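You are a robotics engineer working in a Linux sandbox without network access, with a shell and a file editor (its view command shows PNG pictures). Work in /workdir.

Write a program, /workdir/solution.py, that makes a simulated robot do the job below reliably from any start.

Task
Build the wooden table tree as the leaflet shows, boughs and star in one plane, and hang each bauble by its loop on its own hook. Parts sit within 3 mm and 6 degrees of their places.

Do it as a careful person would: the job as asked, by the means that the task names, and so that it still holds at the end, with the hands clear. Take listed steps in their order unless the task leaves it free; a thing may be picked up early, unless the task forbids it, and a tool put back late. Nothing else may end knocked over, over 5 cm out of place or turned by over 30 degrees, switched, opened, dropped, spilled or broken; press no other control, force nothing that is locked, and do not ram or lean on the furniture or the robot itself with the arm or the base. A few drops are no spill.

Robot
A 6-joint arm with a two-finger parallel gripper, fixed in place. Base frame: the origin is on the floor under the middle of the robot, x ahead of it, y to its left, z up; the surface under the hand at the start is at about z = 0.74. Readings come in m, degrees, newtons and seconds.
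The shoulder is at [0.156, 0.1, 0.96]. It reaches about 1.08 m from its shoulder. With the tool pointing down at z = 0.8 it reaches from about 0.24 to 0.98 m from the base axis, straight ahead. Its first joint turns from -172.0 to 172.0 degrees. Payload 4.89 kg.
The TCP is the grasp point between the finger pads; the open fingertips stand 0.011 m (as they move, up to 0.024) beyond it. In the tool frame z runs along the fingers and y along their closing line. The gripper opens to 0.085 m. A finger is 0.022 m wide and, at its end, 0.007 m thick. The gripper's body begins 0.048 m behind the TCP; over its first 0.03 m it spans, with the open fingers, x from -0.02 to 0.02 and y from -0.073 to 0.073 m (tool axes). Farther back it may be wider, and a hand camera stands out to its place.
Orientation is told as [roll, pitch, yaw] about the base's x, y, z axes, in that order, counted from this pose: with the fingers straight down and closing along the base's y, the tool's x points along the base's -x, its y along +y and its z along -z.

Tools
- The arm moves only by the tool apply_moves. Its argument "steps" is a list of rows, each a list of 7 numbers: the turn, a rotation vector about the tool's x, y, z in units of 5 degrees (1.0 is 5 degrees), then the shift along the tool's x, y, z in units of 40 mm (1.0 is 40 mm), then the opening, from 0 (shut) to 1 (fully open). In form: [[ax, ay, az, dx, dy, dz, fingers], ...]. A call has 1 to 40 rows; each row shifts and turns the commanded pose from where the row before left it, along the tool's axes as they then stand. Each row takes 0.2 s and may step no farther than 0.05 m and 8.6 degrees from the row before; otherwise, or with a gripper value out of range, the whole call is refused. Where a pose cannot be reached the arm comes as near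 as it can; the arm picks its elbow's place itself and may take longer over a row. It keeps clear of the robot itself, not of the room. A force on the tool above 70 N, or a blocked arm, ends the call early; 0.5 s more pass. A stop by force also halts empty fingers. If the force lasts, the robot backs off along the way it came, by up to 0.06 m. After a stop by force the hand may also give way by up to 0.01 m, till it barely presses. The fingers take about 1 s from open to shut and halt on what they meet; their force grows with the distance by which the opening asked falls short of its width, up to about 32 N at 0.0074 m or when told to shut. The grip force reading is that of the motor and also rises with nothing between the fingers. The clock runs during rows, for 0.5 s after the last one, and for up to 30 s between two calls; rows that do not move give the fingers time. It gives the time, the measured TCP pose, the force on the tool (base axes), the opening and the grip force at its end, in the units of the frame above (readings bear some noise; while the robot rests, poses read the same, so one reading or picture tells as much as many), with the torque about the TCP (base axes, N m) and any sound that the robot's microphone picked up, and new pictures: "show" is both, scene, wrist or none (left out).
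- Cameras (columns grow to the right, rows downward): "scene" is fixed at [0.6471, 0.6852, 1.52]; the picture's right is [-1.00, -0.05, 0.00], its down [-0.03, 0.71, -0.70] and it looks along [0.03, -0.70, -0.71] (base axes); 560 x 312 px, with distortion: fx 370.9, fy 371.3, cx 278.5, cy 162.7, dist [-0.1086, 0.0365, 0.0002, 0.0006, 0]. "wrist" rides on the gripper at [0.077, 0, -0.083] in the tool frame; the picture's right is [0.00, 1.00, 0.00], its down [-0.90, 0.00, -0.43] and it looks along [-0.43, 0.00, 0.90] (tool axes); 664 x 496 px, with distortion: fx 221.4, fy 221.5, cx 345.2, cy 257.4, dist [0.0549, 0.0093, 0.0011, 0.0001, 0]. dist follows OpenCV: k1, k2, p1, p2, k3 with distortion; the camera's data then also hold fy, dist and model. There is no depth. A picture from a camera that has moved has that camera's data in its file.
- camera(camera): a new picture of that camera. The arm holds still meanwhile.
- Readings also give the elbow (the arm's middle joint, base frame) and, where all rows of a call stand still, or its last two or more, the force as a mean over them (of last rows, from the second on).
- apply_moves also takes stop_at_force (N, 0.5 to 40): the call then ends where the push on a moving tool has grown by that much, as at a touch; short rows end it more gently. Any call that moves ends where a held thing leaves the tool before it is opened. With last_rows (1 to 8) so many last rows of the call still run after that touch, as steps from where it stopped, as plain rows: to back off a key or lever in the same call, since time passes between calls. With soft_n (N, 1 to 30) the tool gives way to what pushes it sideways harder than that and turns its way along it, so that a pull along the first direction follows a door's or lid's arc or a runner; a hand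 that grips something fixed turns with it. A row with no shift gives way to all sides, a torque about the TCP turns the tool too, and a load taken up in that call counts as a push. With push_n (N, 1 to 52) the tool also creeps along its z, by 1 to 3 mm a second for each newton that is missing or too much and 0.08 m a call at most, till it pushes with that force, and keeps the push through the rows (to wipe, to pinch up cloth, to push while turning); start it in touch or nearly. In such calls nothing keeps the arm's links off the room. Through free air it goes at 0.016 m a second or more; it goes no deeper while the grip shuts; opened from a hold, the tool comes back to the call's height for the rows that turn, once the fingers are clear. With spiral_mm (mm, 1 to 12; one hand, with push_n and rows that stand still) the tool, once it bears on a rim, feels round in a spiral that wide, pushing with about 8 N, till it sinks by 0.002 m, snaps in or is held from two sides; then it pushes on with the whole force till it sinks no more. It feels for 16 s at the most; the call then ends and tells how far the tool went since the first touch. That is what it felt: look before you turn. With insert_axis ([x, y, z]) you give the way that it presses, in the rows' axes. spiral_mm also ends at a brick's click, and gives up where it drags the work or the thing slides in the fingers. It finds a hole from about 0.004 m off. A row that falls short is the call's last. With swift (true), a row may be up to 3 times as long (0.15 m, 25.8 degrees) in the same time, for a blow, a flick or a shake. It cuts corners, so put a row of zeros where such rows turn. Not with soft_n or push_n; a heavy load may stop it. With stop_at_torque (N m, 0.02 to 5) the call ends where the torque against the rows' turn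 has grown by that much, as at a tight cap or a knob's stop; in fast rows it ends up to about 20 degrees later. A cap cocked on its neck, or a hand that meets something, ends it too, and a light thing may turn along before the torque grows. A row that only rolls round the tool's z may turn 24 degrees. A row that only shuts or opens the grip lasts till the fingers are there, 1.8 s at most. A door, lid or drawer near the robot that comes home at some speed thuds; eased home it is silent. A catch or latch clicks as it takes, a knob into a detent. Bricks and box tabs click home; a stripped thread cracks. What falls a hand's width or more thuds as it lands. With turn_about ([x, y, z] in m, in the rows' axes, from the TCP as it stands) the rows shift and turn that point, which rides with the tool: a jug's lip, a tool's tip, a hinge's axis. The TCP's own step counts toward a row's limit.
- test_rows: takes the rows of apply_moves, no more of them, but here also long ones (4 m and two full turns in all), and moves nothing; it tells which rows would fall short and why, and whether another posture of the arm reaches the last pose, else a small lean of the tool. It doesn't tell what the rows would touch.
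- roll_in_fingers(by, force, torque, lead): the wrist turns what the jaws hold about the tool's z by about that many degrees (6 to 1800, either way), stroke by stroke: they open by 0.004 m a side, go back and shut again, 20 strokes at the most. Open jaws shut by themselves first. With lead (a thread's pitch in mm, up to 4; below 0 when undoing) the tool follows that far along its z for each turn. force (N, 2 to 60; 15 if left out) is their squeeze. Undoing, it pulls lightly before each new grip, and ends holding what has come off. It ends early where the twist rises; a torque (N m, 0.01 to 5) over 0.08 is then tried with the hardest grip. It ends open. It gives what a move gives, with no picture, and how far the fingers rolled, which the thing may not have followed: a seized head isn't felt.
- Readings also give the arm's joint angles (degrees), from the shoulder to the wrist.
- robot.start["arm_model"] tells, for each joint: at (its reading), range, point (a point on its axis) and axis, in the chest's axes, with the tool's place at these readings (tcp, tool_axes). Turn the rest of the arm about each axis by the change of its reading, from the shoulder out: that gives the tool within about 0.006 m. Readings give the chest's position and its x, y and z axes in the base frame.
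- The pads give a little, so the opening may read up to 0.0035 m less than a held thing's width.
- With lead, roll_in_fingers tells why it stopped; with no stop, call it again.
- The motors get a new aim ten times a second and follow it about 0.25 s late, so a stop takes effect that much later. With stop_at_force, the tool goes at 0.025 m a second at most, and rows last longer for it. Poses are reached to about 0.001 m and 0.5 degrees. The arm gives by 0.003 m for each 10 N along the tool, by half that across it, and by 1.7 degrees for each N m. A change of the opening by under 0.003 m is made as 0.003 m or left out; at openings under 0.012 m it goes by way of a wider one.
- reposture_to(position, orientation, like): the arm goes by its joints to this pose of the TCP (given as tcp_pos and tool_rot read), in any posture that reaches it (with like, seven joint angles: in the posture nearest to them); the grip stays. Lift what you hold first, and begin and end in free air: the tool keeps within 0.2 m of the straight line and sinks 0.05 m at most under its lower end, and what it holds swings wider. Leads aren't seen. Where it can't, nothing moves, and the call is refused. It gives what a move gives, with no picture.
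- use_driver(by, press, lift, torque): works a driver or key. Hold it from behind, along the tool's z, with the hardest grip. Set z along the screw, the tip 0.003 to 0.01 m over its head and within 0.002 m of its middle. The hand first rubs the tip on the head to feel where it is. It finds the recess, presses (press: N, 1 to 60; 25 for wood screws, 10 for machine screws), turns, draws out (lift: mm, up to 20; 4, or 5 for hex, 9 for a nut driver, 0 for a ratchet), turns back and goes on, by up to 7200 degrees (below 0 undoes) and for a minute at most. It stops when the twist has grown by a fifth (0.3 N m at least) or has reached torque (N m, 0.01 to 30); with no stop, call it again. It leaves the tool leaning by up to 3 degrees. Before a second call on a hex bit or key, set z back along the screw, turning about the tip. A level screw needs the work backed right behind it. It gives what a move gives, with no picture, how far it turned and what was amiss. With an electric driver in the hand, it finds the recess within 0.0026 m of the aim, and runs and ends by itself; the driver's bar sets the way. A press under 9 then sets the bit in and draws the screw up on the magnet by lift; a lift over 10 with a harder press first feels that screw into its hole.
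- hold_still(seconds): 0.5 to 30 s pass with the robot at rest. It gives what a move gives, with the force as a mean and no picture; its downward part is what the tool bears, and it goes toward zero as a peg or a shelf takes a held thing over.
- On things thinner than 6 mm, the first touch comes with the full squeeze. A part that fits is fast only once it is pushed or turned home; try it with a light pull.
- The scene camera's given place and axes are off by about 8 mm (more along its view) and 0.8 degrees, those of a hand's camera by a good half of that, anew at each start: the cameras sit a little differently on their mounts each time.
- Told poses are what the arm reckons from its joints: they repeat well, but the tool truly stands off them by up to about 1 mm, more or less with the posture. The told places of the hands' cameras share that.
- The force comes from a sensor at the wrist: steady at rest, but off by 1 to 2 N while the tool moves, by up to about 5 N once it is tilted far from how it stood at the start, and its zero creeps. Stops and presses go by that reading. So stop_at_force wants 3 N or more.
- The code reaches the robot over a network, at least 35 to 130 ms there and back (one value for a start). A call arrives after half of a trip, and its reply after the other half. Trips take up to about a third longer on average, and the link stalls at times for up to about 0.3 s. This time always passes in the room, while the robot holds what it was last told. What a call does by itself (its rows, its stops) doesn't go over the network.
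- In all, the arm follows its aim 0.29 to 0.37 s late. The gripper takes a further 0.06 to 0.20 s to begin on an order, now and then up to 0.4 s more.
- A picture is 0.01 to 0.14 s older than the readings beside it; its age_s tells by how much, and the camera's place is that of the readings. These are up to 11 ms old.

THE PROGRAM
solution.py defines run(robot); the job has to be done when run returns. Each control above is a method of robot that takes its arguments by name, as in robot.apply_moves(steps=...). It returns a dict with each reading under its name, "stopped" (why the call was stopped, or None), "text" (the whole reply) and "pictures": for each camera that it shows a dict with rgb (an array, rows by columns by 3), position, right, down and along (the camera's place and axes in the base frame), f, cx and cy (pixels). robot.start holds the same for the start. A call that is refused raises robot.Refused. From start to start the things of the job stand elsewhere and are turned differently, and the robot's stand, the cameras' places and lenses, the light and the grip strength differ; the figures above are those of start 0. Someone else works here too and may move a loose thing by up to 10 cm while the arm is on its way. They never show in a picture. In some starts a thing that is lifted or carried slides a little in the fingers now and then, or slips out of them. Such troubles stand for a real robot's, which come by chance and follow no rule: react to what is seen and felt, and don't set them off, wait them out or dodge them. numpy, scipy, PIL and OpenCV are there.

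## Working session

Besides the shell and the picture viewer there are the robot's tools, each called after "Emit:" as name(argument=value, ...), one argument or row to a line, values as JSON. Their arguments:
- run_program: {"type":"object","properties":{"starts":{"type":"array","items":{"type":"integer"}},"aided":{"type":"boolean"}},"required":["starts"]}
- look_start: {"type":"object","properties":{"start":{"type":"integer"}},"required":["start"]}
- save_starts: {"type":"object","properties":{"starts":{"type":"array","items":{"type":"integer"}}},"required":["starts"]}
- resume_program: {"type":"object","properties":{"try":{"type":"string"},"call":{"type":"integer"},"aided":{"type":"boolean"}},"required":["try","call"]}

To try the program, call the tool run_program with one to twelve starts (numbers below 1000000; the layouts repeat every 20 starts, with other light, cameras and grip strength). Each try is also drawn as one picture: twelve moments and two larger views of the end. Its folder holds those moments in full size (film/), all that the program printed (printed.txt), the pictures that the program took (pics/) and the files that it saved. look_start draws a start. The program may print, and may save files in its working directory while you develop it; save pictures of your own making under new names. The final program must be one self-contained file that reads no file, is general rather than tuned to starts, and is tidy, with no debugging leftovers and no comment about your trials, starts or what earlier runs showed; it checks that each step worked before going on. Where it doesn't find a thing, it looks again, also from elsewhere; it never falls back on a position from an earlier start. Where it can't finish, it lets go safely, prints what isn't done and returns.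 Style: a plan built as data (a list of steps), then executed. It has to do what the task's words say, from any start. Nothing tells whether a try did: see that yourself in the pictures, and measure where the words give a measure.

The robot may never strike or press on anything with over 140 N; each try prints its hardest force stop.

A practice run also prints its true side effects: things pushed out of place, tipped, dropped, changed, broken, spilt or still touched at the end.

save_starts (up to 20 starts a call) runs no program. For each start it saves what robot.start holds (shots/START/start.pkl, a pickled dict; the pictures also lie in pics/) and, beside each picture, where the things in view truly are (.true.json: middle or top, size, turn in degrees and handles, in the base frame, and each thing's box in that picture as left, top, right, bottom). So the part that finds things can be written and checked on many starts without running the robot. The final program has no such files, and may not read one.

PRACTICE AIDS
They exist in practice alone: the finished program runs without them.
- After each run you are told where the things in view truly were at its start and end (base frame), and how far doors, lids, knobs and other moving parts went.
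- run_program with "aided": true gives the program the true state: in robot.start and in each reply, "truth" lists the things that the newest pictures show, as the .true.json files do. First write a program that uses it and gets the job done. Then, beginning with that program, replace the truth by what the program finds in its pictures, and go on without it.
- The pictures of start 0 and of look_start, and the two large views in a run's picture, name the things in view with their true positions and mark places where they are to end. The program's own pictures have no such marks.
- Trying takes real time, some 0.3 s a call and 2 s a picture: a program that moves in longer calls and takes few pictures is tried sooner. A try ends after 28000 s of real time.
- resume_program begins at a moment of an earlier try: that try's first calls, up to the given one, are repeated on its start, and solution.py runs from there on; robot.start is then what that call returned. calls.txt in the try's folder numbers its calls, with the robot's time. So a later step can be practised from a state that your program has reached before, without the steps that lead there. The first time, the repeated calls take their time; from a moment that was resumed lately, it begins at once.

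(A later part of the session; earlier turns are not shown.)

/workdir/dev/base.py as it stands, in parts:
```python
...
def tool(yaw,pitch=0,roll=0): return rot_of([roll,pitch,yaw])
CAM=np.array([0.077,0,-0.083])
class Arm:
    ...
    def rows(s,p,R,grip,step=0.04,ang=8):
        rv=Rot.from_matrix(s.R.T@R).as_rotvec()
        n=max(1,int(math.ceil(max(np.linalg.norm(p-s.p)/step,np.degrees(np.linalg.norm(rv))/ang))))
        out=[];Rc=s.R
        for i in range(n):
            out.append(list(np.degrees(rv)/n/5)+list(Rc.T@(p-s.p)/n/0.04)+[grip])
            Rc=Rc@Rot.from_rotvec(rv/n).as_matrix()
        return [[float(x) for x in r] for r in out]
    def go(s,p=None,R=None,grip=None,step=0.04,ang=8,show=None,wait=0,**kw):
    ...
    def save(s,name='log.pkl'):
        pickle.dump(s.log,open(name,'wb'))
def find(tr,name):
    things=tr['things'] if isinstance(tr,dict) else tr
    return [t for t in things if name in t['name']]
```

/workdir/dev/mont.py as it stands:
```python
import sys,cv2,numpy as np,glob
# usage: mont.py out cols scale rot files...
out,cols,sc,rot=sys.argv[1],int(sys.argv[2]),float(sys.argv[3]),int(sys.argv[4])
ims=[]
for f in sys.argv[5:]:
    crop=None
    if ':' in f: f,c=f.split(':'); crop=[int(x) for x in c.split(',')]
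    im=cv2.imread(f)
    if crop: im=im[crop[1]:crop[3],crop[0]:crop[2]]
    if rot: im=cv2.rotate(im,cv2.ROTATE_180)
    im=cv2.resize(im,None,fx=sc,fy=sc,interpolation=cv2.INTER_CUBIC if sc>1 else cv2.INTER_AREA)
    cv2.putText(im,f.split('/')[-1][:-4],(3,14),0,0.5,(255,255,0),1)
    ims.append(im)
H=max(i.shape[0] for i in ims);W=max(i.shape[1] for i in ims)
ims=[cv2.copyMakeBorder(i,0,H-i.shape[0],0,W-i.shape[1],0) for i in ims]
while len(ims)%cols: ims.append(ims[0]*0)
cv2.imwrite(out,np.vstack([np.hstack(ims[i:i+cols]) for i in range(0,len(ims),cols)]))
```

View /workdir/v/a.png

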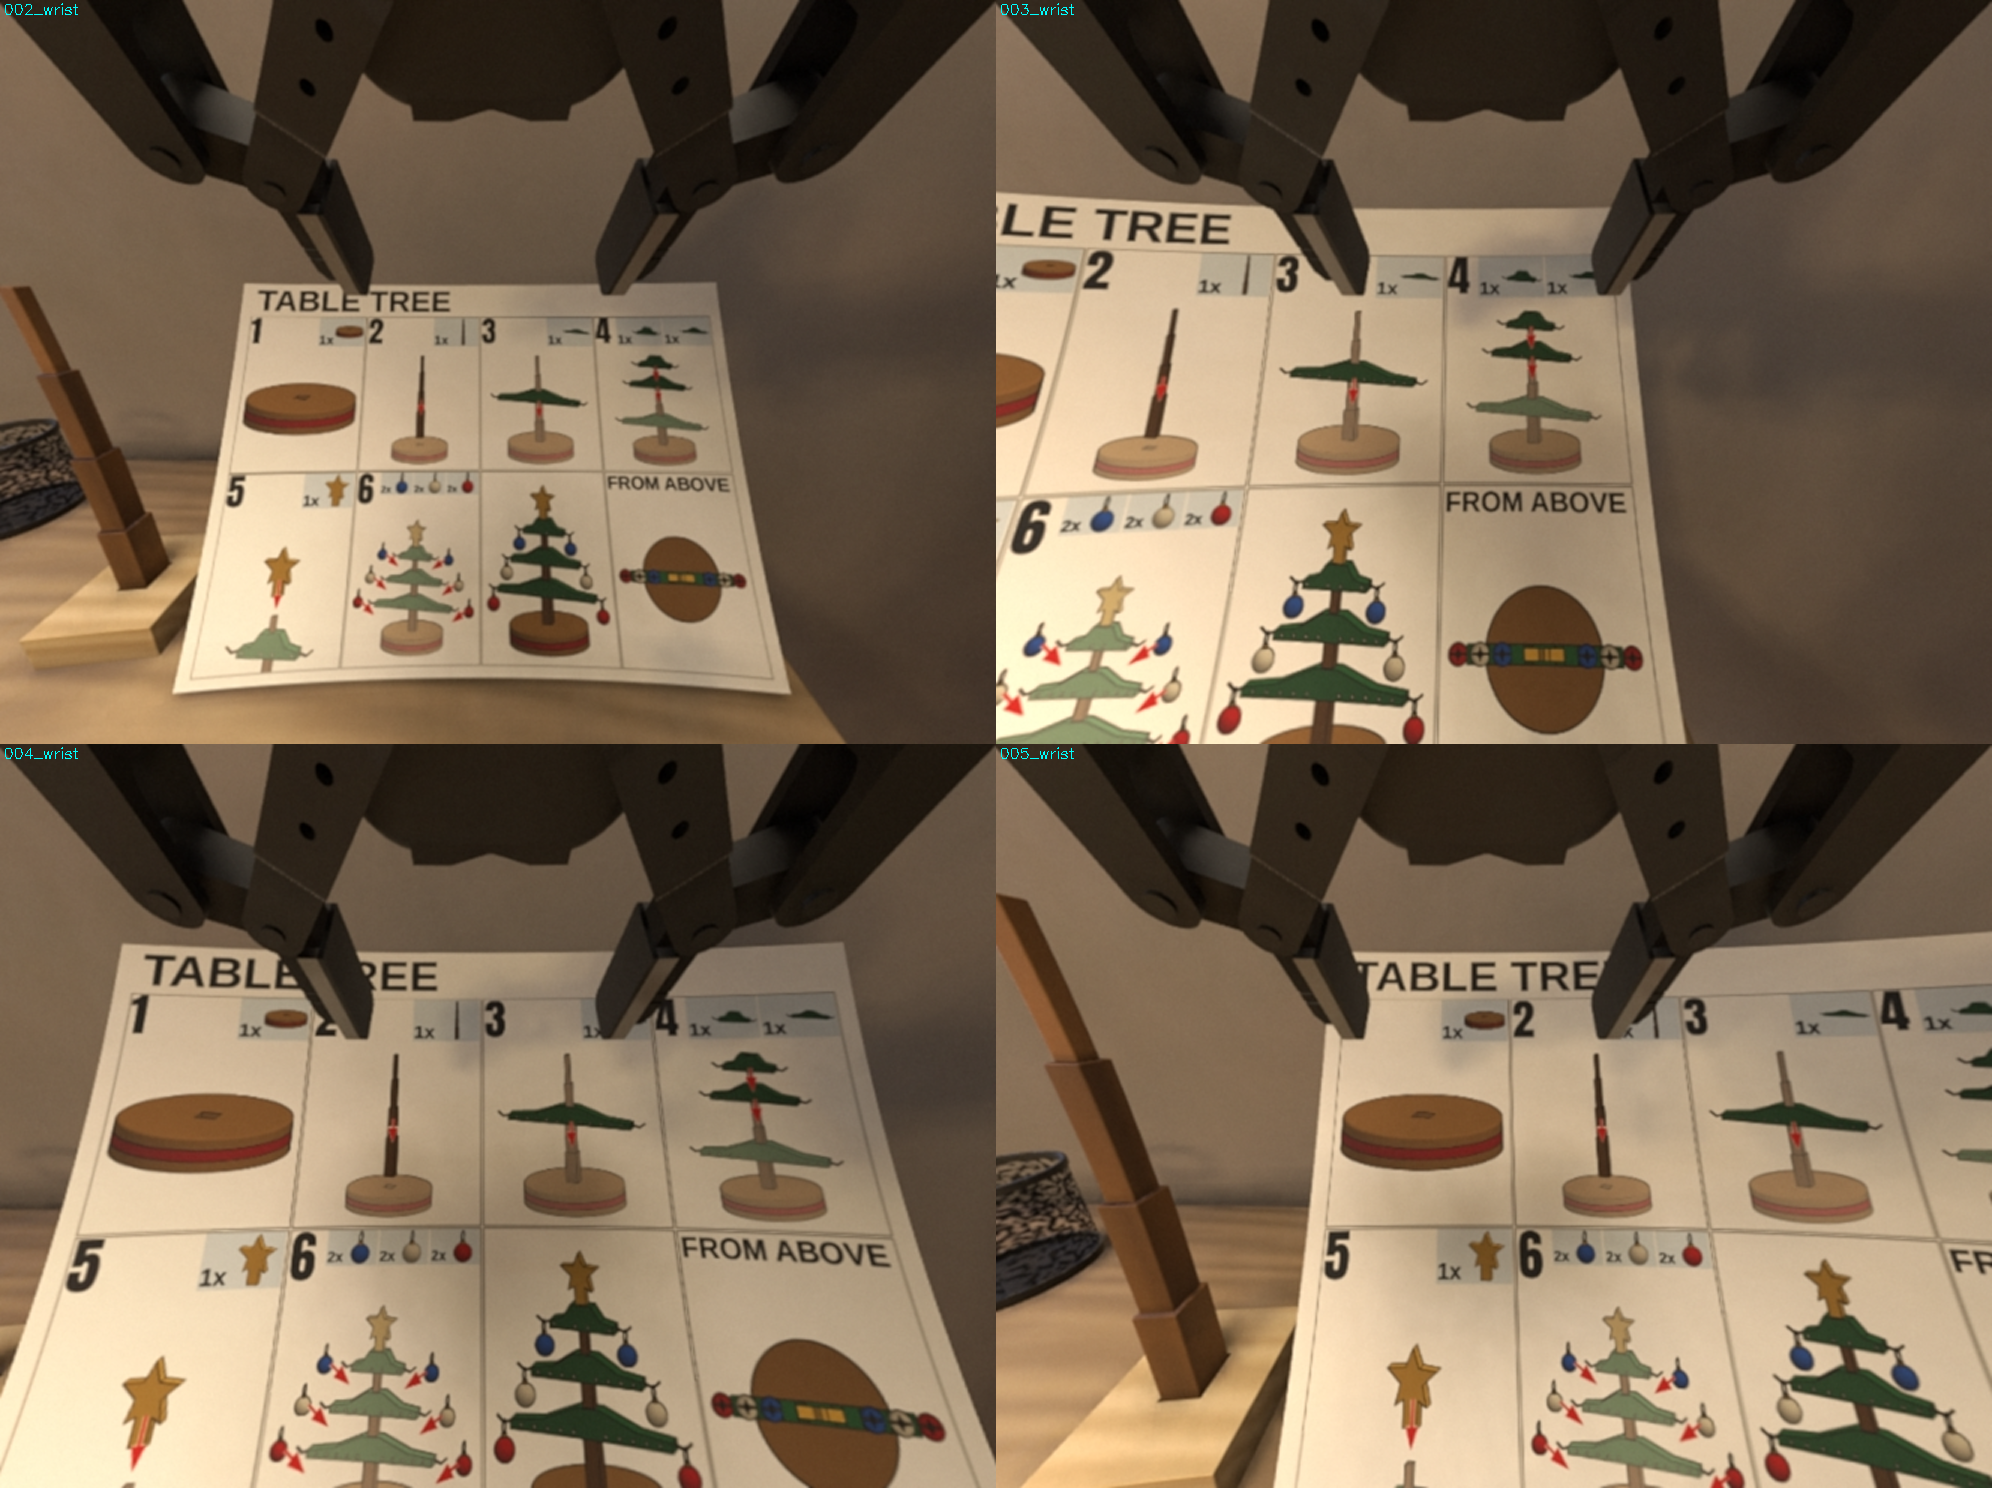

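View /workdir/v/b.png

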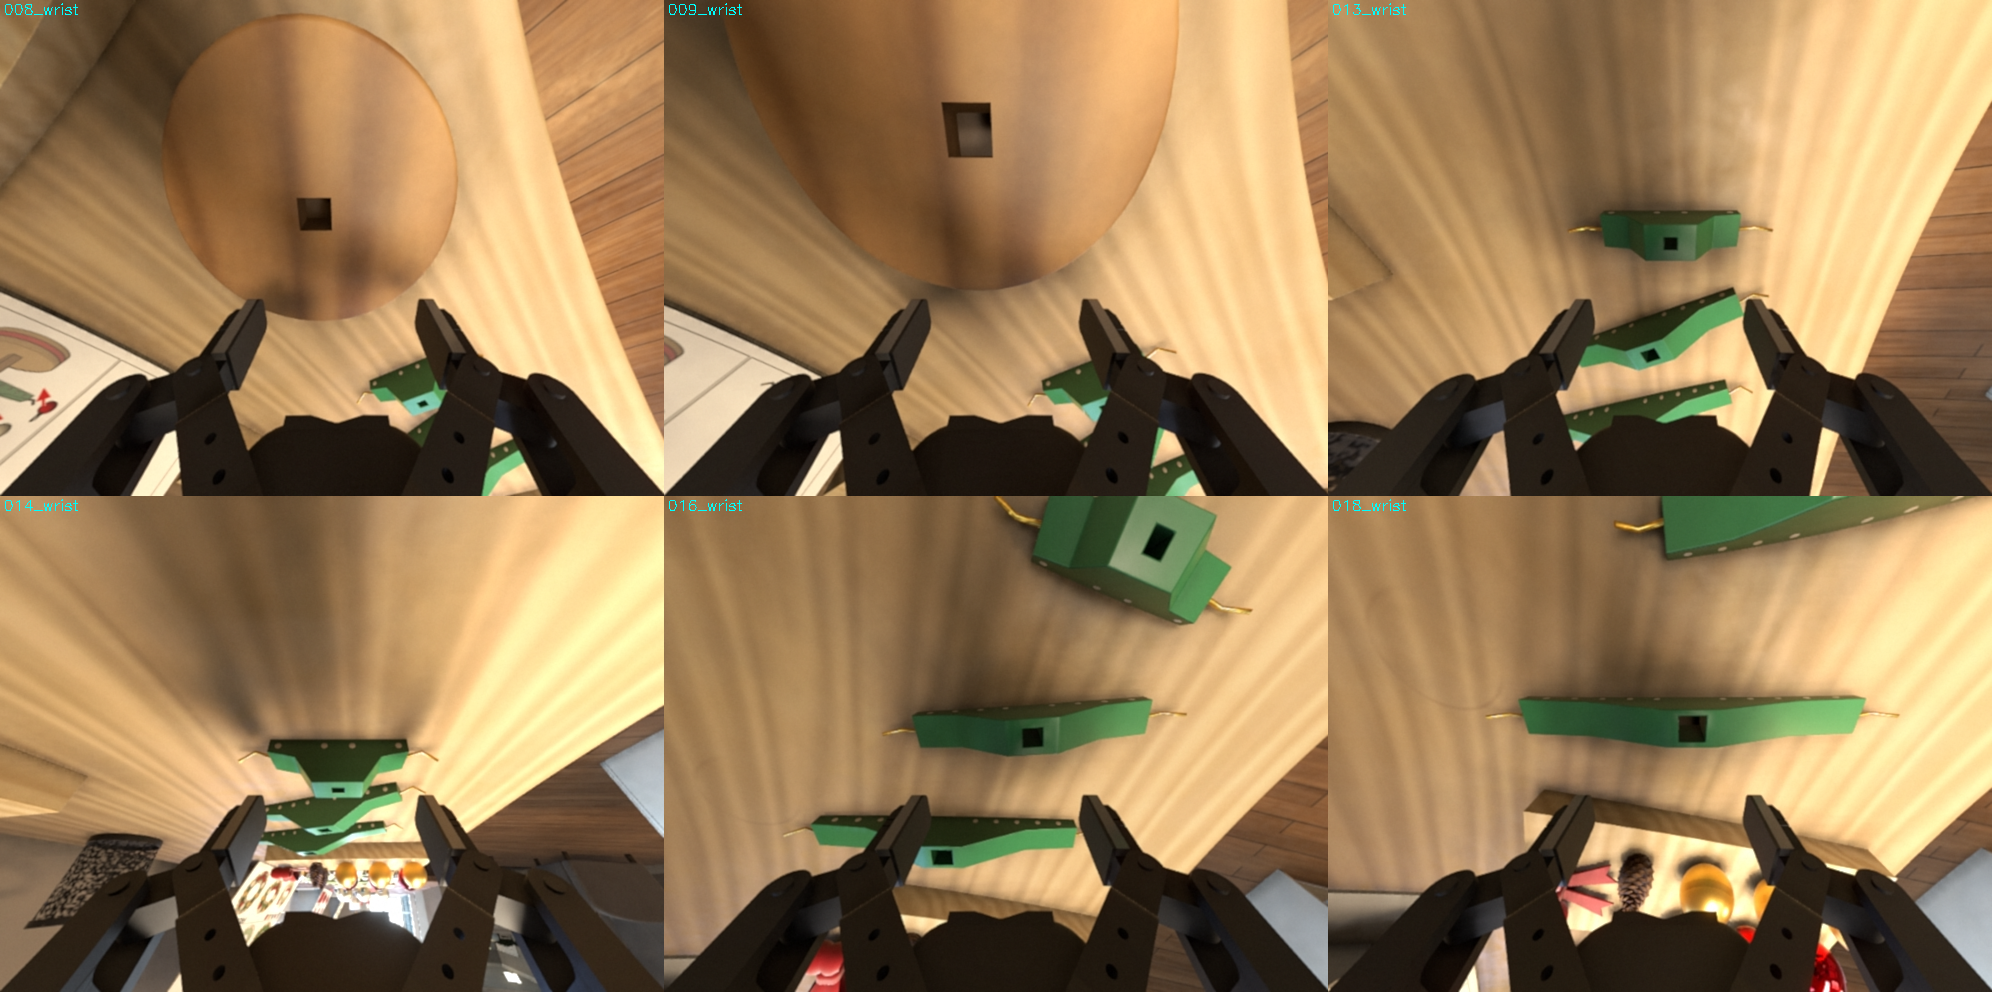

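View /workdir/v/c.png

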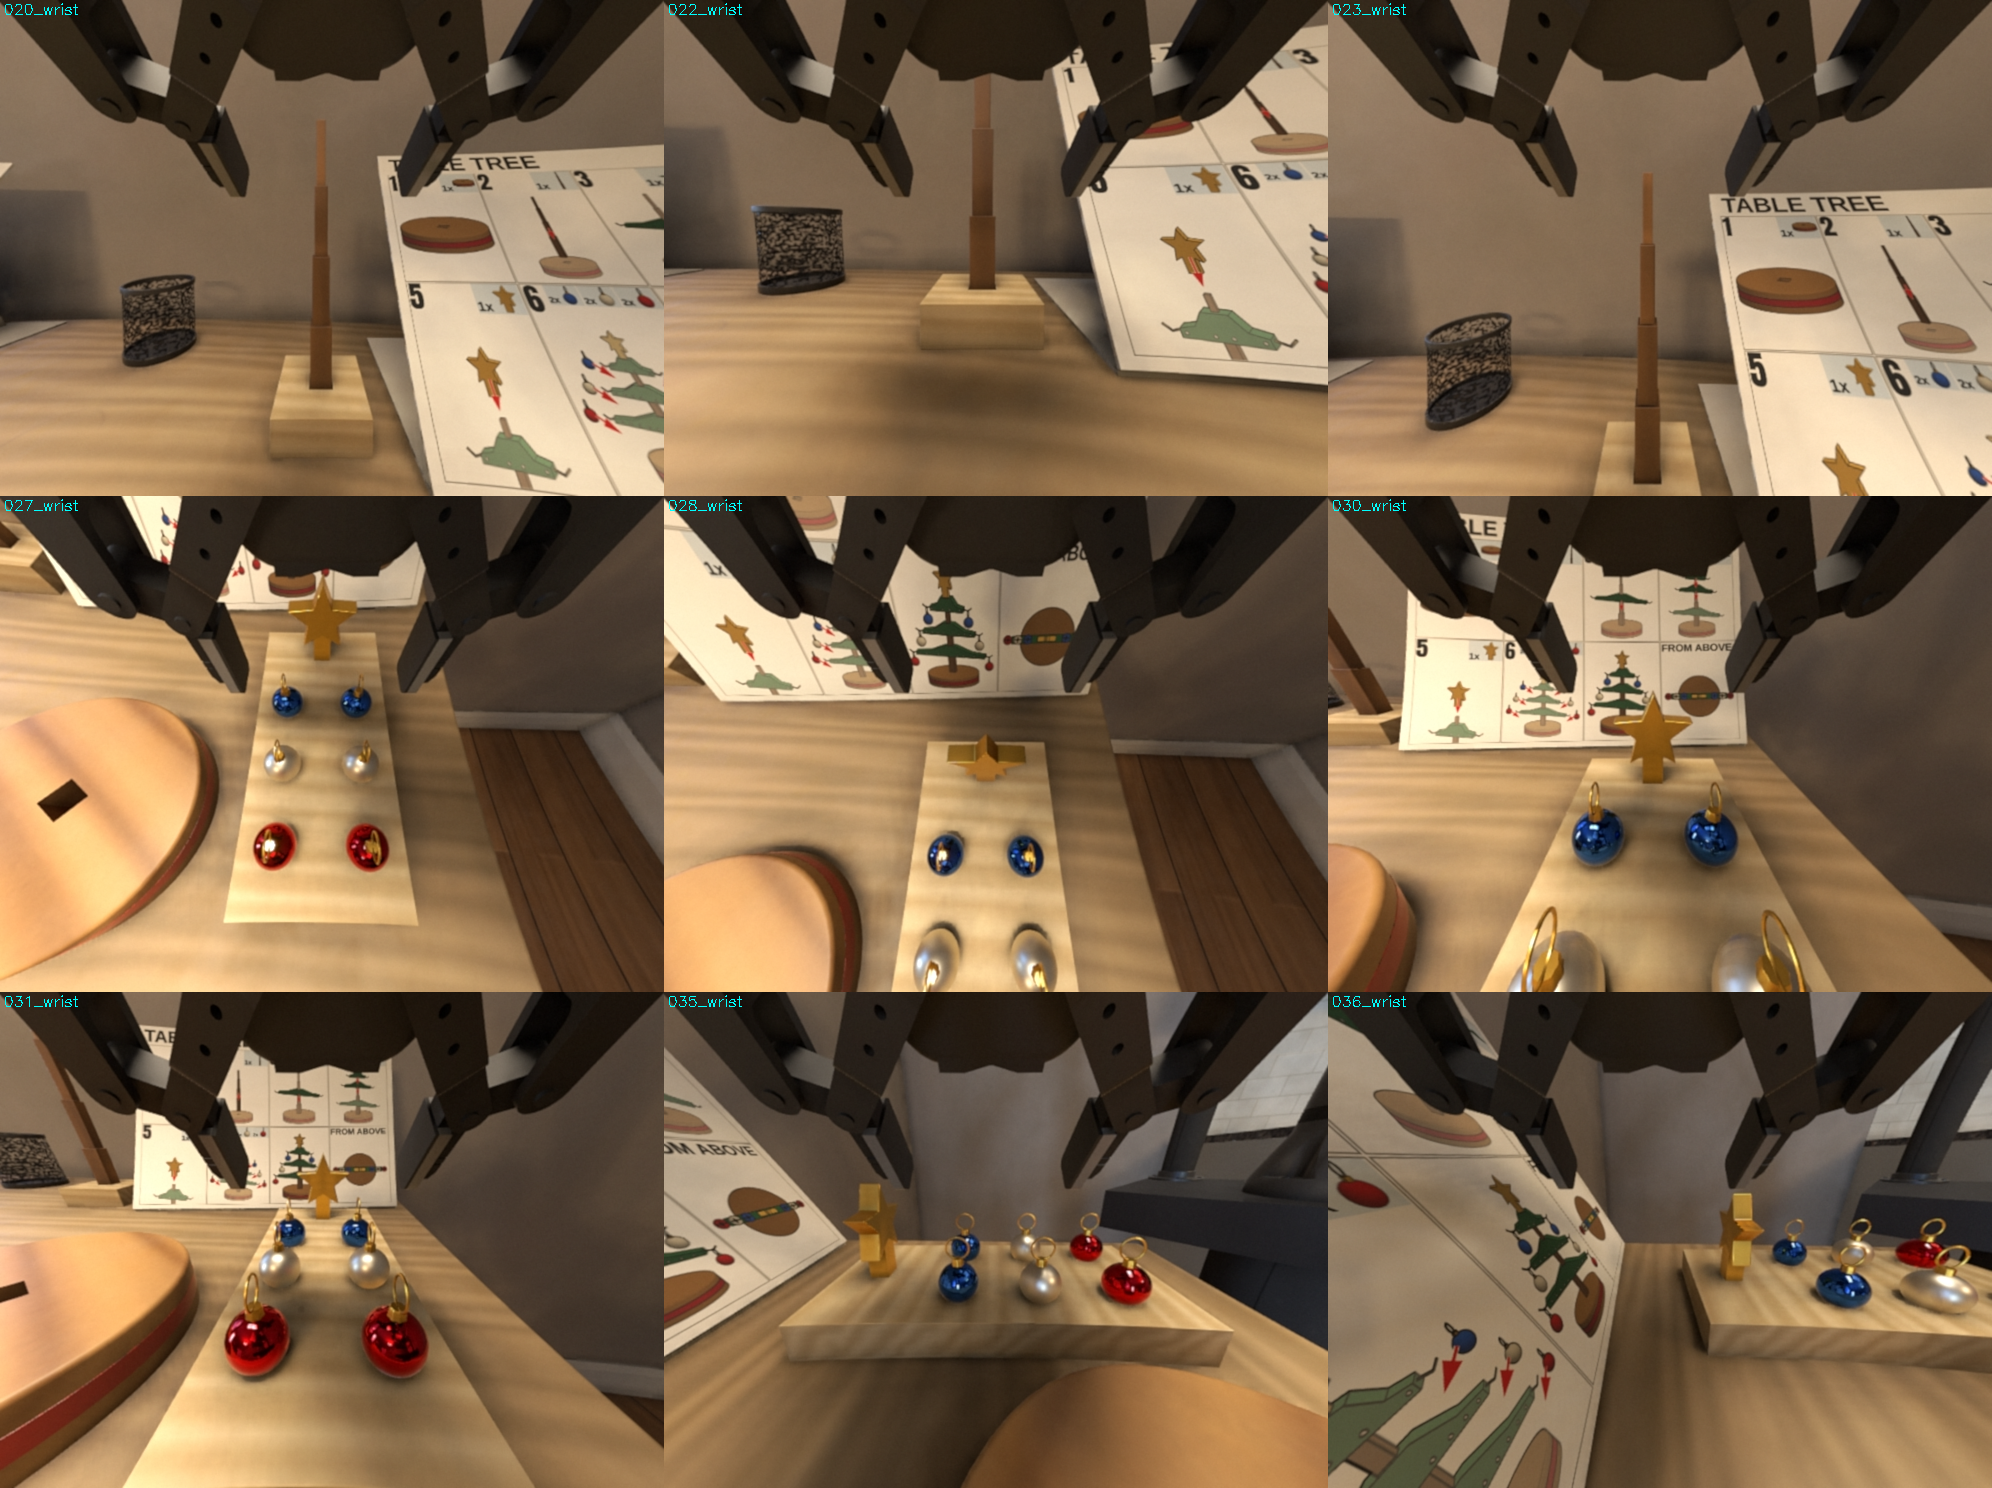

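```bash
cd /workdir
python3 -c "
import json,collections,pickle
S=collections.defaultdict(set)
for i in range(20):
    for c in ('scene','wrist'):
        for th in json.load(open(f'shots/{i}/pics/000_{c}.true.json'))['things']:
            S[th['name']].add((tuple(th['size']),tuple(th['foot_top_z']),th['tilt']))
    d=pickle.load(open(f'shots/{i}/start.pkl','rb')); w=d['pictures']['wrist']; s=d['pictures']['scene']
    print(i,w['f'],w['cx'],w['cy'],w['dist'],w['model'],'|',s['f'],s['position'],s['model'])
for k,v in S.items(): print(k,v)
"
cat > dev/e2.py <<'EOF'
def run(robot):
    a=Arm(robot)
    def cam_at(target,dist,yaw,pitch,off=10):
        R=tool(yaw,pitch); along=R@np.array([-0.43,0,0.9027]); down=R@np.array([-0.9027,0,-0.43])
        d=along*math.cos(math.radians(off))-down*math.sin(math.radians(off))
        return np.array(target)-d*dist-R@CAM,R
    def shot(p,R,grip=None):
        a.go(p,R,grip=grip); r=a.go(show='wrist',wait=2)
        f=find(r['truth'],'foot'); 
        if f: print(f[0]['centre'])
    try:
        a.go([0.55,-0.05,1.05],tool(0))
        for i in range(3):
            r=robot.hold_still(seconds=0.5); print(r['tcp_pos'],r['tool_rot'])
        for d in (0.0002,0.0002,0.0005,0.0005,-0.0002,-0.0005,0.001):
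            a.go(a.p+[d,0,0])
        print(robot.test_rows(steps=a.rows(np.array([0.3,0,0.8]),tool(0,-40),1,1,90)))
        c=[0.592,0.003,0.776]
        for yaw,pitch,d in ((0,0,0.17),(0,0,0.3),(70,0,0.17),(140,0,0.17),(70,-30,0.17),(0,-30,0.17),(-70,-30,0.17),(-70,0,0.17),(-140,0,0.17),(-140,20,0.25),(-70,20,0.25),(0,20,0.2)):
            shot(*cam_at(c,d,yaw,pitch))
        a.go(a.p+[0,0,0.1])
        c=[0.716,0.101,0.76]
        for yaw,pitch,d in ((41,-30,0.14),(41,0,0.15),(-49,0,0.15),(-49,-20,0.15)):
            shot(*cam_at(c,d,yaw,pitch))
        c=[0.799,0.151,0.76]
        for yaw,pitch,d in ((64,-30,0.15),(64,0,0.16),(-26,0,0.16)):
            shot(*cam_at(c,d,yaw,pitch))
        c=[0.908,0.205,0.76]
        for yaw,pitch,d in ((58,-30,0.16),(58,-5,0.16),(-32,-10,0.17)):
            shot(*cam_at(c,d,yaw,pitch))
        a.go([0.7,0.1,1.0],tool(0,-45))
        for yaw,pitch,d,z in ((-41,-45,0.2,0.95),(-41,-45,0.2,0.85),(0,-45,0.2,0.85),(0,-45,0.2,0.95)):
            shot(*cam_at([0.887,-0.088,z],d,yaw,pitch,-10))
        a.go([0.6,0.0,1.05],tool(-43,0))
        a.go([0.5,-0.2,0.95],tool(-43,0))
        for g in (0.33,0.1,1.0):
            shot([0.5,-0.23,0.88],tool(-43,-30),g)
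        shot([0.5,-0.23,0.88],tool(-133,-30))
        shot([0.43,-0.16,0.85],tool(-133,-30))
        shot([0.43,-0.16,0.85],tool(-90,-30))
        a.r=robot.camera(camera='scene'); print(a.r.keys())
    finally:
        a.save()
EOF
cat dev/base.py dev/e2.py > solution.py
```

```text
0 221.4 345.2 257.4 [0.0549 0.0093 0.0011 0.0001 0.    ] radial | 370.9 [0.6471 0.6852 1.52  ] radial
1 221.4 345.2 257.4 [0.0549 0.0093 0.0011 0.0001 0.    ] radial | 352.6 [-0.0319 -0.2673  1.3971] radial
2 221.4 345.2 257.4 [0.0549 0.0093 0.0011 0.0001 0.    ] radial | 368.4 [0.8146 0.6137 1.5316] radial
3 221.4 345.2 257.4 [0.0549 0.0093 0.0011 0.0001 0.    ] radial | 353.0 [0.805  0.6676 1.6631] radial
4 221.4 345.2 257.4 [0.0549 0.0093 0.0011 0.0001 0.    ] radial | 326.1 [0.6617 0.4542 1.5563] radial
5 221.4 345.2 257.4 [0.0549 0.0093 0.0011 0.0001 0.    ] radial | 395.5 [ 1.2441 -0.0561  1.8011] radial
6 221.4 345.2 257.4 [0.0549 0.0093 0.0011 0.0001 0.    ] radial | 292.6 [0.786  0.6061 1.5356] radial
7 221.4 345.2 257.4 [0.0549 0.0093 0.0011 0.0001 0.    ] radial | 395.5 [0.7569 0.8458 1.8298] radial
8 221.4 345.2 257.4 [0.0549 0.0093 0.0011 0.0001 0.    ] radial | 377.1 [0.5585 0.734  1.5383] radial
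9 221.4 345.2 257.4 [0.0549 0.0093 0.0011 0.0001 0.    ] radial | 395.5 [0.5734 0.744  1.4856] radial
10 221.4 345.2 257.4 [0.0549 0.0093 0.0011 0.0001 0.    ] radial | 395.5 [-0.3539 -0.3245  1.6626] radial
11 221.4 345.2 257.4 [0.0549 0.0093 0.0011 0.0001 0.    ] radial | 375.4 [-0.1393 -0.3357  1.4981] radial
12 221.4 345.2 257.4 [0.0549 0.0093 0.0011 0.0001 0.    ] radial | 395.5 [0.7716 0.9362 1.6773] radial
13 221.4 345.2 257.4 [0.0549 0.0093 0.0011 0.0001 0.    ] radial | 389.8 [ 0.8163 -0.0259  1.4353] radial
14 221.4 345.2 257.4 [0.0549 0.0093 0.0011 0.0001 0.    ] radial | 335.2 [-0.0932 -0.45    1.3743] radial
15 221.4 345.2 257.4 [0.0549 0.0093 0.0011 0.0001 0.    ] radial | 352.7 [0.8805 0.4975 1.4775] radial
16 221.4 345.2 257.4 [0.0549 0.0093 0.0011 0.0001 0.    ] radial | 394.9 [0.781  0.7068 1.5819] radial
17 221.4 345.2 257.4 [0.0549 0.0093 0.0011 0.0001 0.    ] radial | 395.5 [0.0117 0.8203 1.6881] radial
18 221.4 345.2 257.4 [0.0549 0.0093 0.0011 0.0001 0.    ] radial | 395.5 [0.7607 0.9707 1.602 ] radial
19 221.4 345.2 257.4 [0.0549 0.0093 0.0011 0.0001 0.    ] radial | 395.5 [-0.2377 -0.5513  1.9215] radial
round tree foot {((0.17, 0.17, 0.036), (0.74, 0.776), 0)}
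stepped tree trunk {((0.02, 0.02, 0.266), (0.745, 1.011), 0)}
tree star {((0.057, 0.014, 0.073), (0.766, 0.839), 0)}
long fir bough {((0.273, 0.024, 0.034), (0.74, 0.774), 0)}
looped red bauble {((0.028, 0.028, 0.047), (0.762, 0.809), 0)}
medium fir bough {((0.209, 0.024, 0.034), (0.74, 0.774), 0)}
looped silver bauble {((0.028, 0.028, 0.047), (0.762, 0.809), 0)}
short fir bough {((0.145, 0.024, 0.034), (0.74, 0.774), 0)}
looped blue bauble {((0.028, 0.028, 0.047), (0.762, 0.809), 0)}
dimpled bauble board {((0.116, 0.25, 0.026), (0.74, 0.766), 0)}
tree leaflet {((0.42, 0.193, 0.265), (0.74, 1.005), 0)}
trunk holder block {((0.08, 0.08, 0.03), (0.74, 0.77), 0)}
capless gold bauble {((0.042, 0.042, 0.053), (0.756, 0.809), 0)}
```

Emit:
run_program(
  starts=[0],
  aided=true,
)

```text
start 0: the program ran to its end; ended at 130 s after 81 calls; force stops 0; side effects: none; picture: runs/003_start0/film.png
truly, at the start (base frame, m): round tree foot middle [0.592, 0.003, 0.758], turned 9.0 degrees; stepped tree trunk middle [0.887, -0.088, 0.878], turned -131.0 degrees; tree star middle [0.521, -0.253, 0.802], turned -133.0 degrees; long fir bough middle [0.908, 0.205, 0.757], turned 148.0 degrees; looped red bauble middle [0.413, -0.109, 0.785], turned -133.0 degrees; looped red bauble middle [0.372, -0.153, 0.785], turned -133.0 degrees; medium fir bough middle [0.799, 0.151, 0.757], turned -26.0 degrees; looped silver bauble middle [0.454, -0.148, 0.785], turned -133.0 degrees; looped silver bauble middle [0.413, -0.192, 0.785], turned -133.0 degrees; short fir bough middle [0.716, 0.101, 0.757], turned -49.0 degrees; looped blue bauble middle [0.495, -0.187, 0.785], turned -133.0 degrees; looped blue bauble middle [0.453, -0.23, 0.785], turned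 -133.0 degrees; dimpled bauble board middle [0.454, -0.19, 0.753], turned -133.0 degrees; tree leaflet middle [0.724, -0.321, 0.873], turned -131.0 degrees
truly, at the end (base frame, m): round tree foot middle [0.592, 0.003, 0.758], turned 9.0 degrees; stepped tree trunk middle [0.887, -0.088, 0.878], turned -131.0 degrees; tree star middle [0.521, -0.253, 0.802], turned -133.0 degrees; long fir bough middle [0.908, 0.205, 0.757], turned 148.0 degrees; looped red bauble middle [0.413, -0.109, 0.785], turned -133.0 degrees; looped red bauble middle [0.372, -0.153, 0.785], turned -133.0 degrees; medium fir bough middle [0.799, 0.151, 0.757], turned -26.0 degrees; looped silver bauble middle [0.454, -0.148, 0.785], turned -133.0 degrees; looped silver bauble middle [0.413, -0.192, 0.785], turned -133.0 degrees; short fir bough middle [0.716, 0.101, 0.757], turned -49.0 degrees; looped blue bauble middle [0.495, -0.187, 0.785], turned -133.0 degrees; looped blue bauble middle [0.453, -0.23, 0.785], turned -133.0 degrees; dimpled bauble board middle [0.454, -0.19, 0.753], turned -133.0 degrees; tree leaflet middle [0.724, -0.321, 0.873], turned -131.0 degrees
116.4, 119.3, 89.7, 2.2] None
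go [ 0.5  -0.23  0.88] [ -0. -30. -43.] err [0.3 1.4 0.4] [ 0.2  0.2 -0.1] F [0.0, -0.7, 1.3] T [0.12, 0.08, 0.03] gap 0.028 0.0 t 112.4 [-43.1, 9.8, 0.0, 139.8, 179.3, 90.0, 0.0] None
go [ 0.5  -0.23  0.88] [ -0. -30. -43.] err [0.3 1.4 0.1] [ 0.1  0.1 -0.1] F [-0.1, -0.3, 1.5] T [0.09, 0.07, 0.01] gap 0.028 0.1 t 113.7 [-43.1, 9.8, 0.0, 139.8, 179.4, 90.0, 0.0] None
[0.592, 0.003, 0.758]
go [ 0.5  -0.23  0.88] [ -0. -30. -43.] err [0.3 1.4 0.1] [ 0.1  0.1 -0.1] F [-0.4, -0.5, 1.3] T [0.1, 0.03, 0.04] gap 0.0084 0.1 t 115.0 [-43.1, 9.8, 0.0, 139.8, 179.4, 90.0, 0.0] None
go [ 0.5  -0.23  0.88] [ -0. -30. -43.] err [0.3 1.4 0.1] [ 0.1  0.1 -0.1] F [0.1, -0.4, 1.2] T [0.09, 0.09, 0.01] gap 0.0084 0.1 t 116.3 [-43.1, 9.8, 0.0, 139.8, 179.4, 90.0, 0.0] None
[0.592, 0.003, 0.758]
go [ 0.5  -0.23  0.88] [ -0. -30. -43.] err [0.3 1.4 0.1] [ 0.1  0.1 -0.1] F [-0.3, -0.6, 1.0] T [0.11, 0.02, 0.04] gap 0.0851 0.0 t 118.4 [-43.1, 9.8, 0.0, 139.8, 179.4, 90.0, 0.0] None
go [ 0.5  -0.23  0.88] [ -0. -30. -43.] err [0.3 1.4 0.1] [ 0.1  0.1 -0.1] F [-0.1, -0.3, 1.1] T [0.06, 0.05, 0.02] gap 0.0851 0.1 t 119.8 [-43.1, 9.8, 0.0, 139.8, 179.4, 90.0, 0.0] None
[0.592, 0.003, 0.758]
go [ 0.5  -0.23  0.88] [   0.  -30. -133.] err [0.  1.4 0. ] [-0.   0.1 -0.2] F [0.3, 0.9, 0.6] T [-0.07, 0.01, 0.07] gap 0.0851 0.2 t 122.9 [-29.3, 18.2, 0.0, 113.4, 123.6, 119.1, 105.9] None
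go [ 0.5  -0.23  0.88] [   0.  -30. -133.] err [ 0.2  1.2 -0.3] [-0.   0.1 -0.2] F [0.5, 0.6, 0.6] T [-0.04, 0.02, 0.05] gap 0.0851 0.0 t 124.2 [-29.4, 18.3, 0.0, 113.4, 123.7, 119.1, 105.8] None
[0.592, 0.003, 0.758]
go [ 0.43 -0.16  0.85] [   0.  -30. -133.] err [ 0.1  1.5 -0.3] [-0.1  0.  -0. ] F [1.1, 0.4, 0.6] T [-0.02, 0.1, 0.01] gap 0.0851 0.1 t 125.5 [-25.8, 11.8, 0.0, 128.1, 130.2, 118.6, 109.8] None
go [ 0.43 -0.16  0.85] [   0.  -30. -133.] err [ 0.1  1.4 -0.4] [-0.   0.1 -0.2] F [1.1, 0.2, 0.5] T [-0.01, 0.1, 0.01] gap 0.0851 0.1 t 126.8 [-25.8, 11.9, 0.0, 128.0, 130.0, 118.5, 109.8] None
[0.592, 0.003, 0.758]
go [ 0.43 -0.16  0.85] [  0. -30. -90.] err [ 0.6  1.3 -0.3] [ 0.2  0.2 -0.1] F [-0.1, 0.4, 1.2] T [0.03, 0.01, 0.04] gap 0.0851 0.1 t 128.7 [-26.9, 8.9, 0.0, 142.8, 166.1, 116.4, 59.7] None
go [ 0.43 -0.16  0.85] [  0. -30. -90.] err [ 0.5  1.2 -0.4] [ 0.1  0.2 -0.2] F [0.2, 0.1, 1.1] T [0.05, 0.04, 0.02] gap 0.0851 0.1 t 130.0 [-26.9, 8.9, 0.0, 142.8, 166.1, 116.5, 59.8] None
[0.592, 0.003, 0.758]
dict_keys(['stopped', 'text', 'taken', 'truth', 'pictures'])
```

```bash
cd /workdir; grep -v '^\[0.592' runs/003_start0/printed.txt | cut -c1-100 | awk 'NR<=13 || NR%2==0' | head -50; grep -n 'test\|fall' runs/003_start0/printed.txt | cut -c1-700; ls runs/003_start0/pics/*wrist.png | wc -l;  P=runs/003_start0/pics; python3 dev/mont.py v/a.png 6 0.5 0 $P/*wrist.png
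```

```text
go [ 0.55 -0.05  1.05] [0. 0. 0.] err [ 0.   0.5 -0.2] [-0.2  0.1  0.1] F [0.1, 0.3, 0.0] T [-0.05, 
[0.5498, -0.05, 1.0499] [-0.1, 0.0, 0.1]
[0.5498, -0.05, 1.0499] [-0.1, 0.0, 0.1]
[0.5498, -0.05, 1.0499] [-0.1, 0.0, 0.1]
go [ 0.5502 -0.05    1.05  ] [0. 0. 0.] err [-0.4  0.  -0.1] [-0.1 -0.   0.1] F [0.3, -0.1, 0.4] T [
go [ 0.5504 -0.05    1.05  ] [0. 0. 0.] err [-0.6  0.  -0.1] [-0.1 -0.   0.1] F [0.0, 0.0, 0.1] T [-
go [ 0.5509 -0.05    1.05  ] [0. 0. 0.] err [ 0.3  0.  -0.3] [-0.1 -0.   0.1] F [-0.1, 0.0, 0.2] T [
go [ 0.5514 -0.05    1.05  ] [0. 0. 0.] err [-0.3  0.  -0.2] [-0.1 -0.   0.1] F [-0.1, -0.2, 0.4] T 
go [ 0.5512 -0.05    1.05  ] [0. 0. 0.] err [-0.1  0.  -0.2] [-0.1 -0.   0.1] F [-0.1, 0.1, 0.3] T [
go [ 0.5507 -0.05    1.05  ] [0. 0. 0.] err [ 0.4  0.  -0.2] [-0.1 -0.   0.1] F [-0.1, 0.0, 0.3] T [
go [ 0.5517 -0.05    1.05  ] [0. 0. 0.] err [ 0.4  0.  -0.1] [-0.1  0.1  0.1] F [0.0, -0.1, 0.3] T [
{'stopped': None, 'text': "would fall short: row 1 (row 1: the arm would meet the robot's body; shor
go [0.6237 0.003  0.8568] [0. 0. 0.] err [-0.3 -0.1  0.1] [-0.1  0.2  0.1] F [-0.3, -0.2, 0.1] T [0.
go [0.6237 0.003  0.8568] [0. 0. 0.] err [-0.3 -0.3 -0.1] [-0.1 -0.   0.1] F [-0.2, -0.3, 0.2] T [0.
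go [0.589  0.003  0.9821] [0. 0. 0.] err [ 0.  -0.7  0.1] [-0.1 -0.   0.1] F [0.2, 0.3, -0.3] T [-0.
go [0.6028 0.0327 0.8568] [ 0.  0. 70.] err [ 0.1 -0.5 -0. ] [-0.2  0.2 -0.2] F [0.2, -0.2, 0.3] T [
go [0.5677 0.0233 0.8568] [  0.   0. 140.] err [ 0.2 -0.2  0.4] [ 0.  -0.1 -0.1] F [0.3, -0.1, 0.2] 
go [ 0.5876 -0.0092  0.8618] [  0. -30.  70.] err [-0.1 -0.1  0.3] [-0.  -0.1 -0. ] F [-0.5, -1.0, -
go [0.579  0.003  0.8618] [  0. -30.   0.] err [-0.2 -0.1  0.4] [-0.1  0.2  0.1] F [-0.6, -1.1, 1.2]
go [0.5876 0.0152 0.8618] [  0. -30. -70.] err [-0.5  0.1  0.3] [-0.3 -0.2  0.3] F [0.3, 0.0, 1.1] T
go [ 0.6028 -0.0267  0.8568] [  0.   0. -70.] err [-0.5  0.   0.1] [ 0.1 -0.3 -0. ] F [0.6, 0.2, -0.
go [ 0.5677 -0.0173  0.8568] [   0.    0. -140.] err [ 0.1  0.1 -0. ] [ 0.1 -0.2  0.2] F [0.6, -0.3,
go [ 0.5432 -0.038   0.9209] [  -0.   20. -140.] err [ 0.1  0.5 -0.4] [-0.1  0.1 -0.1] F [-0.8, -0.8
go [ 0.6138 -0.0569  0.9209] [ -0.  20. -70.] err [ 0.2  0.5 -0.4] [-0.   0.3 -0.2] F [-0.2, -0.1, -
go [0.6518 0.003  0.871 ] [ 0. 20.  0.] err [-0.1  0.2 -0.3] [-0.2  0.2 -0. ] F [0.3, 0.4, 0.2] T [-
go [0.7223 0.1065 0.8248] [ -0. -30.  41.] err [-0.2 -0.4 -0.3] [0. 0. 0.] F [-0.5, -1.5, 0.6] T [0.
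go [0.7439 0.1253 0.8215] [ 0.  0. 41.] err [-0.1 -0.2 -0.3] [ 0.1 -0.  -0.1] F [0.2, -0.2, 0.2] T [
go [0.7403 0.0731 0.8215] [  0.   0. -49.] err [ 0.4 -0.6 -0.1] [ 0.1 -0.  -0.2] F [0.3, -0.1, -0.1]
go [0.725  0.0907 0.8305] [  0. -20. -49.] err [ 0.1 -0.4 -0.3] [ 0.1  0.1 -0.1] F [0.0, -0.5, 1.2] 
go [0.7996 0.1521 0.8318] [  0. -30.  64.] err [ 0.3 -0.6  0.1] [ 0.2 -0.  -0.1] F [-0.7, -0.6, 0.1]
go [0.814  0.1819 0.8312] [ 0.  0. 64.] err [ 0.2 -0.4 -0.3] [ 0.3 -0.1 -0.3] F [0.3, -0.4, 0.1] T [
go [0.8299 0.136  0.8312] [  0.   0. -26.] err [ 0.  -0.5 -0.4] [-0.1  0.2  0. ] F [-0.3, 0.7, -0.1]
go [0.9049 0.2    0.8388] [ -0. -30.  58.] err [ 0.7  0.1 -0.1] [-0.1  0.1 -0. ] F [-0.5, -0.8, -0.4
go [0.9228 0.2287 0.8339] [ 0. -5. 58.] err [ 0.7  0.2 -0.6] [0. 0. 0.] F [0.1, 0.1, 0.4] T [-0.02, 
go [0.9225 0.1959 0.8451] [  0. -10. -32.] err [ 0.8 -0.1 -0.3] [-0.1  0.1 -0.1] F [-0.2, 0.1, 0.7] 
go [0.7 0.1 1. ] [  0. -45.   0.] err [-0.3 -0.3 -0.5] [-0.  -0.2 -0.2] F [-1.2, -1.5, 1.7] T [0.13,
go [ 0.8235 -0.0328  0.9789] [  0. -45. -41.] err [ 0.8  0.5 -0.8] [-0.1  0.2 -0. ] F [-0.8, -1.0, 2
go [ 0.8235 -0.0328  0.8789] [  0. -45. -41.] err [ 0.5  0.6 -0.2] [-0.1  0.2 -0. ] F [-0.6, -1.0, 2
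go [ 0.8029 -0.088   0.8789] [  0. -45.   0.] err [ 0.3  0.2 -0.8] [ 0.2 -0.3 -0.1] F [-0.9, -0.9, 1
go [ 0.8029 -0.088   0.9789] [  0. -45.   0.] err [ 0.4  0.1 -0.4] [ 0.2  0.2 -0.1] F [-0.7, -1.5, 1
go [ 0.5  -0.2   0.95] [  0.   0. -43.] err [-0.2  0.6 -0.6] [ 0.4 -0.1  0.1] F [0.1, 0.4, -0.1] T [
go [ 0.5  -0.23  0.88] [ -0. -30. -43.] err [0.3 1.4 0.1] [ 0.1  0.1 -0.1] F [-0.1, -0.3, 1.5] T [0.
go [ 0.5  -0.23  0.88] [ -0. -30. -43.] err [0.3 1.4 0.1] [ 0.1  0.1 -0.1] F [0.1, -0.4, 1.2] T [0.0
go [ 0.5  -0.23  0.88] [ -0. -30. -43.] err [0.3 1.4 0.1] [ 0.1  0.1 -0.1] F [-0.1, -0.3, 1.1] T [0.
go [ 0.5  -0.23  0.88] [   0.  -30. -133.] err [ 0.2  1.2 -0.3] [-0.   0.1 -0.2] F [0.5, 0.6, 0.6] T
go [ 0.43 -0.16  0.85] [   0.  -30. -133.] err [ 0.1  1.4 -0.4] [-0.   0.1 -0.2] F [1.1, 0.2, 0.5] T
go [ 0.43 -0.16  0.85] [  0. -30. -90.] err [ 0.5  1.2 -0.4] [ 0.1  0.2 -0.2] F [0.2, 0.1, 1.1] T [0
12:{'stopped': None, 'text': "would fall short: row 1 (row 1: the arm would meet the robot's body; short by 0.134 m and 15.0 degrees; no clear posture reaches the last pose from here; it does with the tool turned by [-16.0, 21.0, -14.0] degrees about the base axes)", 'would fall short': "row 1 (row 1: the arm would meet the robot's body; short by 0.134 m and 15.0 degrees; no clear posture reaches the last pose from here; it does with the tool turned by [-16.0, 21.0, -14.0] degrees about the base axes)", 'truth': [{'name': 'round tree foot', 'centre': [0.592, 0.003, 0.758], 'size': [0.17, 0.17, 0.036], 'yaw': 9.0, 'tilt': 0, 'foot_top_z': [0.74, 0.776]}, {'name': 'stepped tree trunk', 'centre
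33
```

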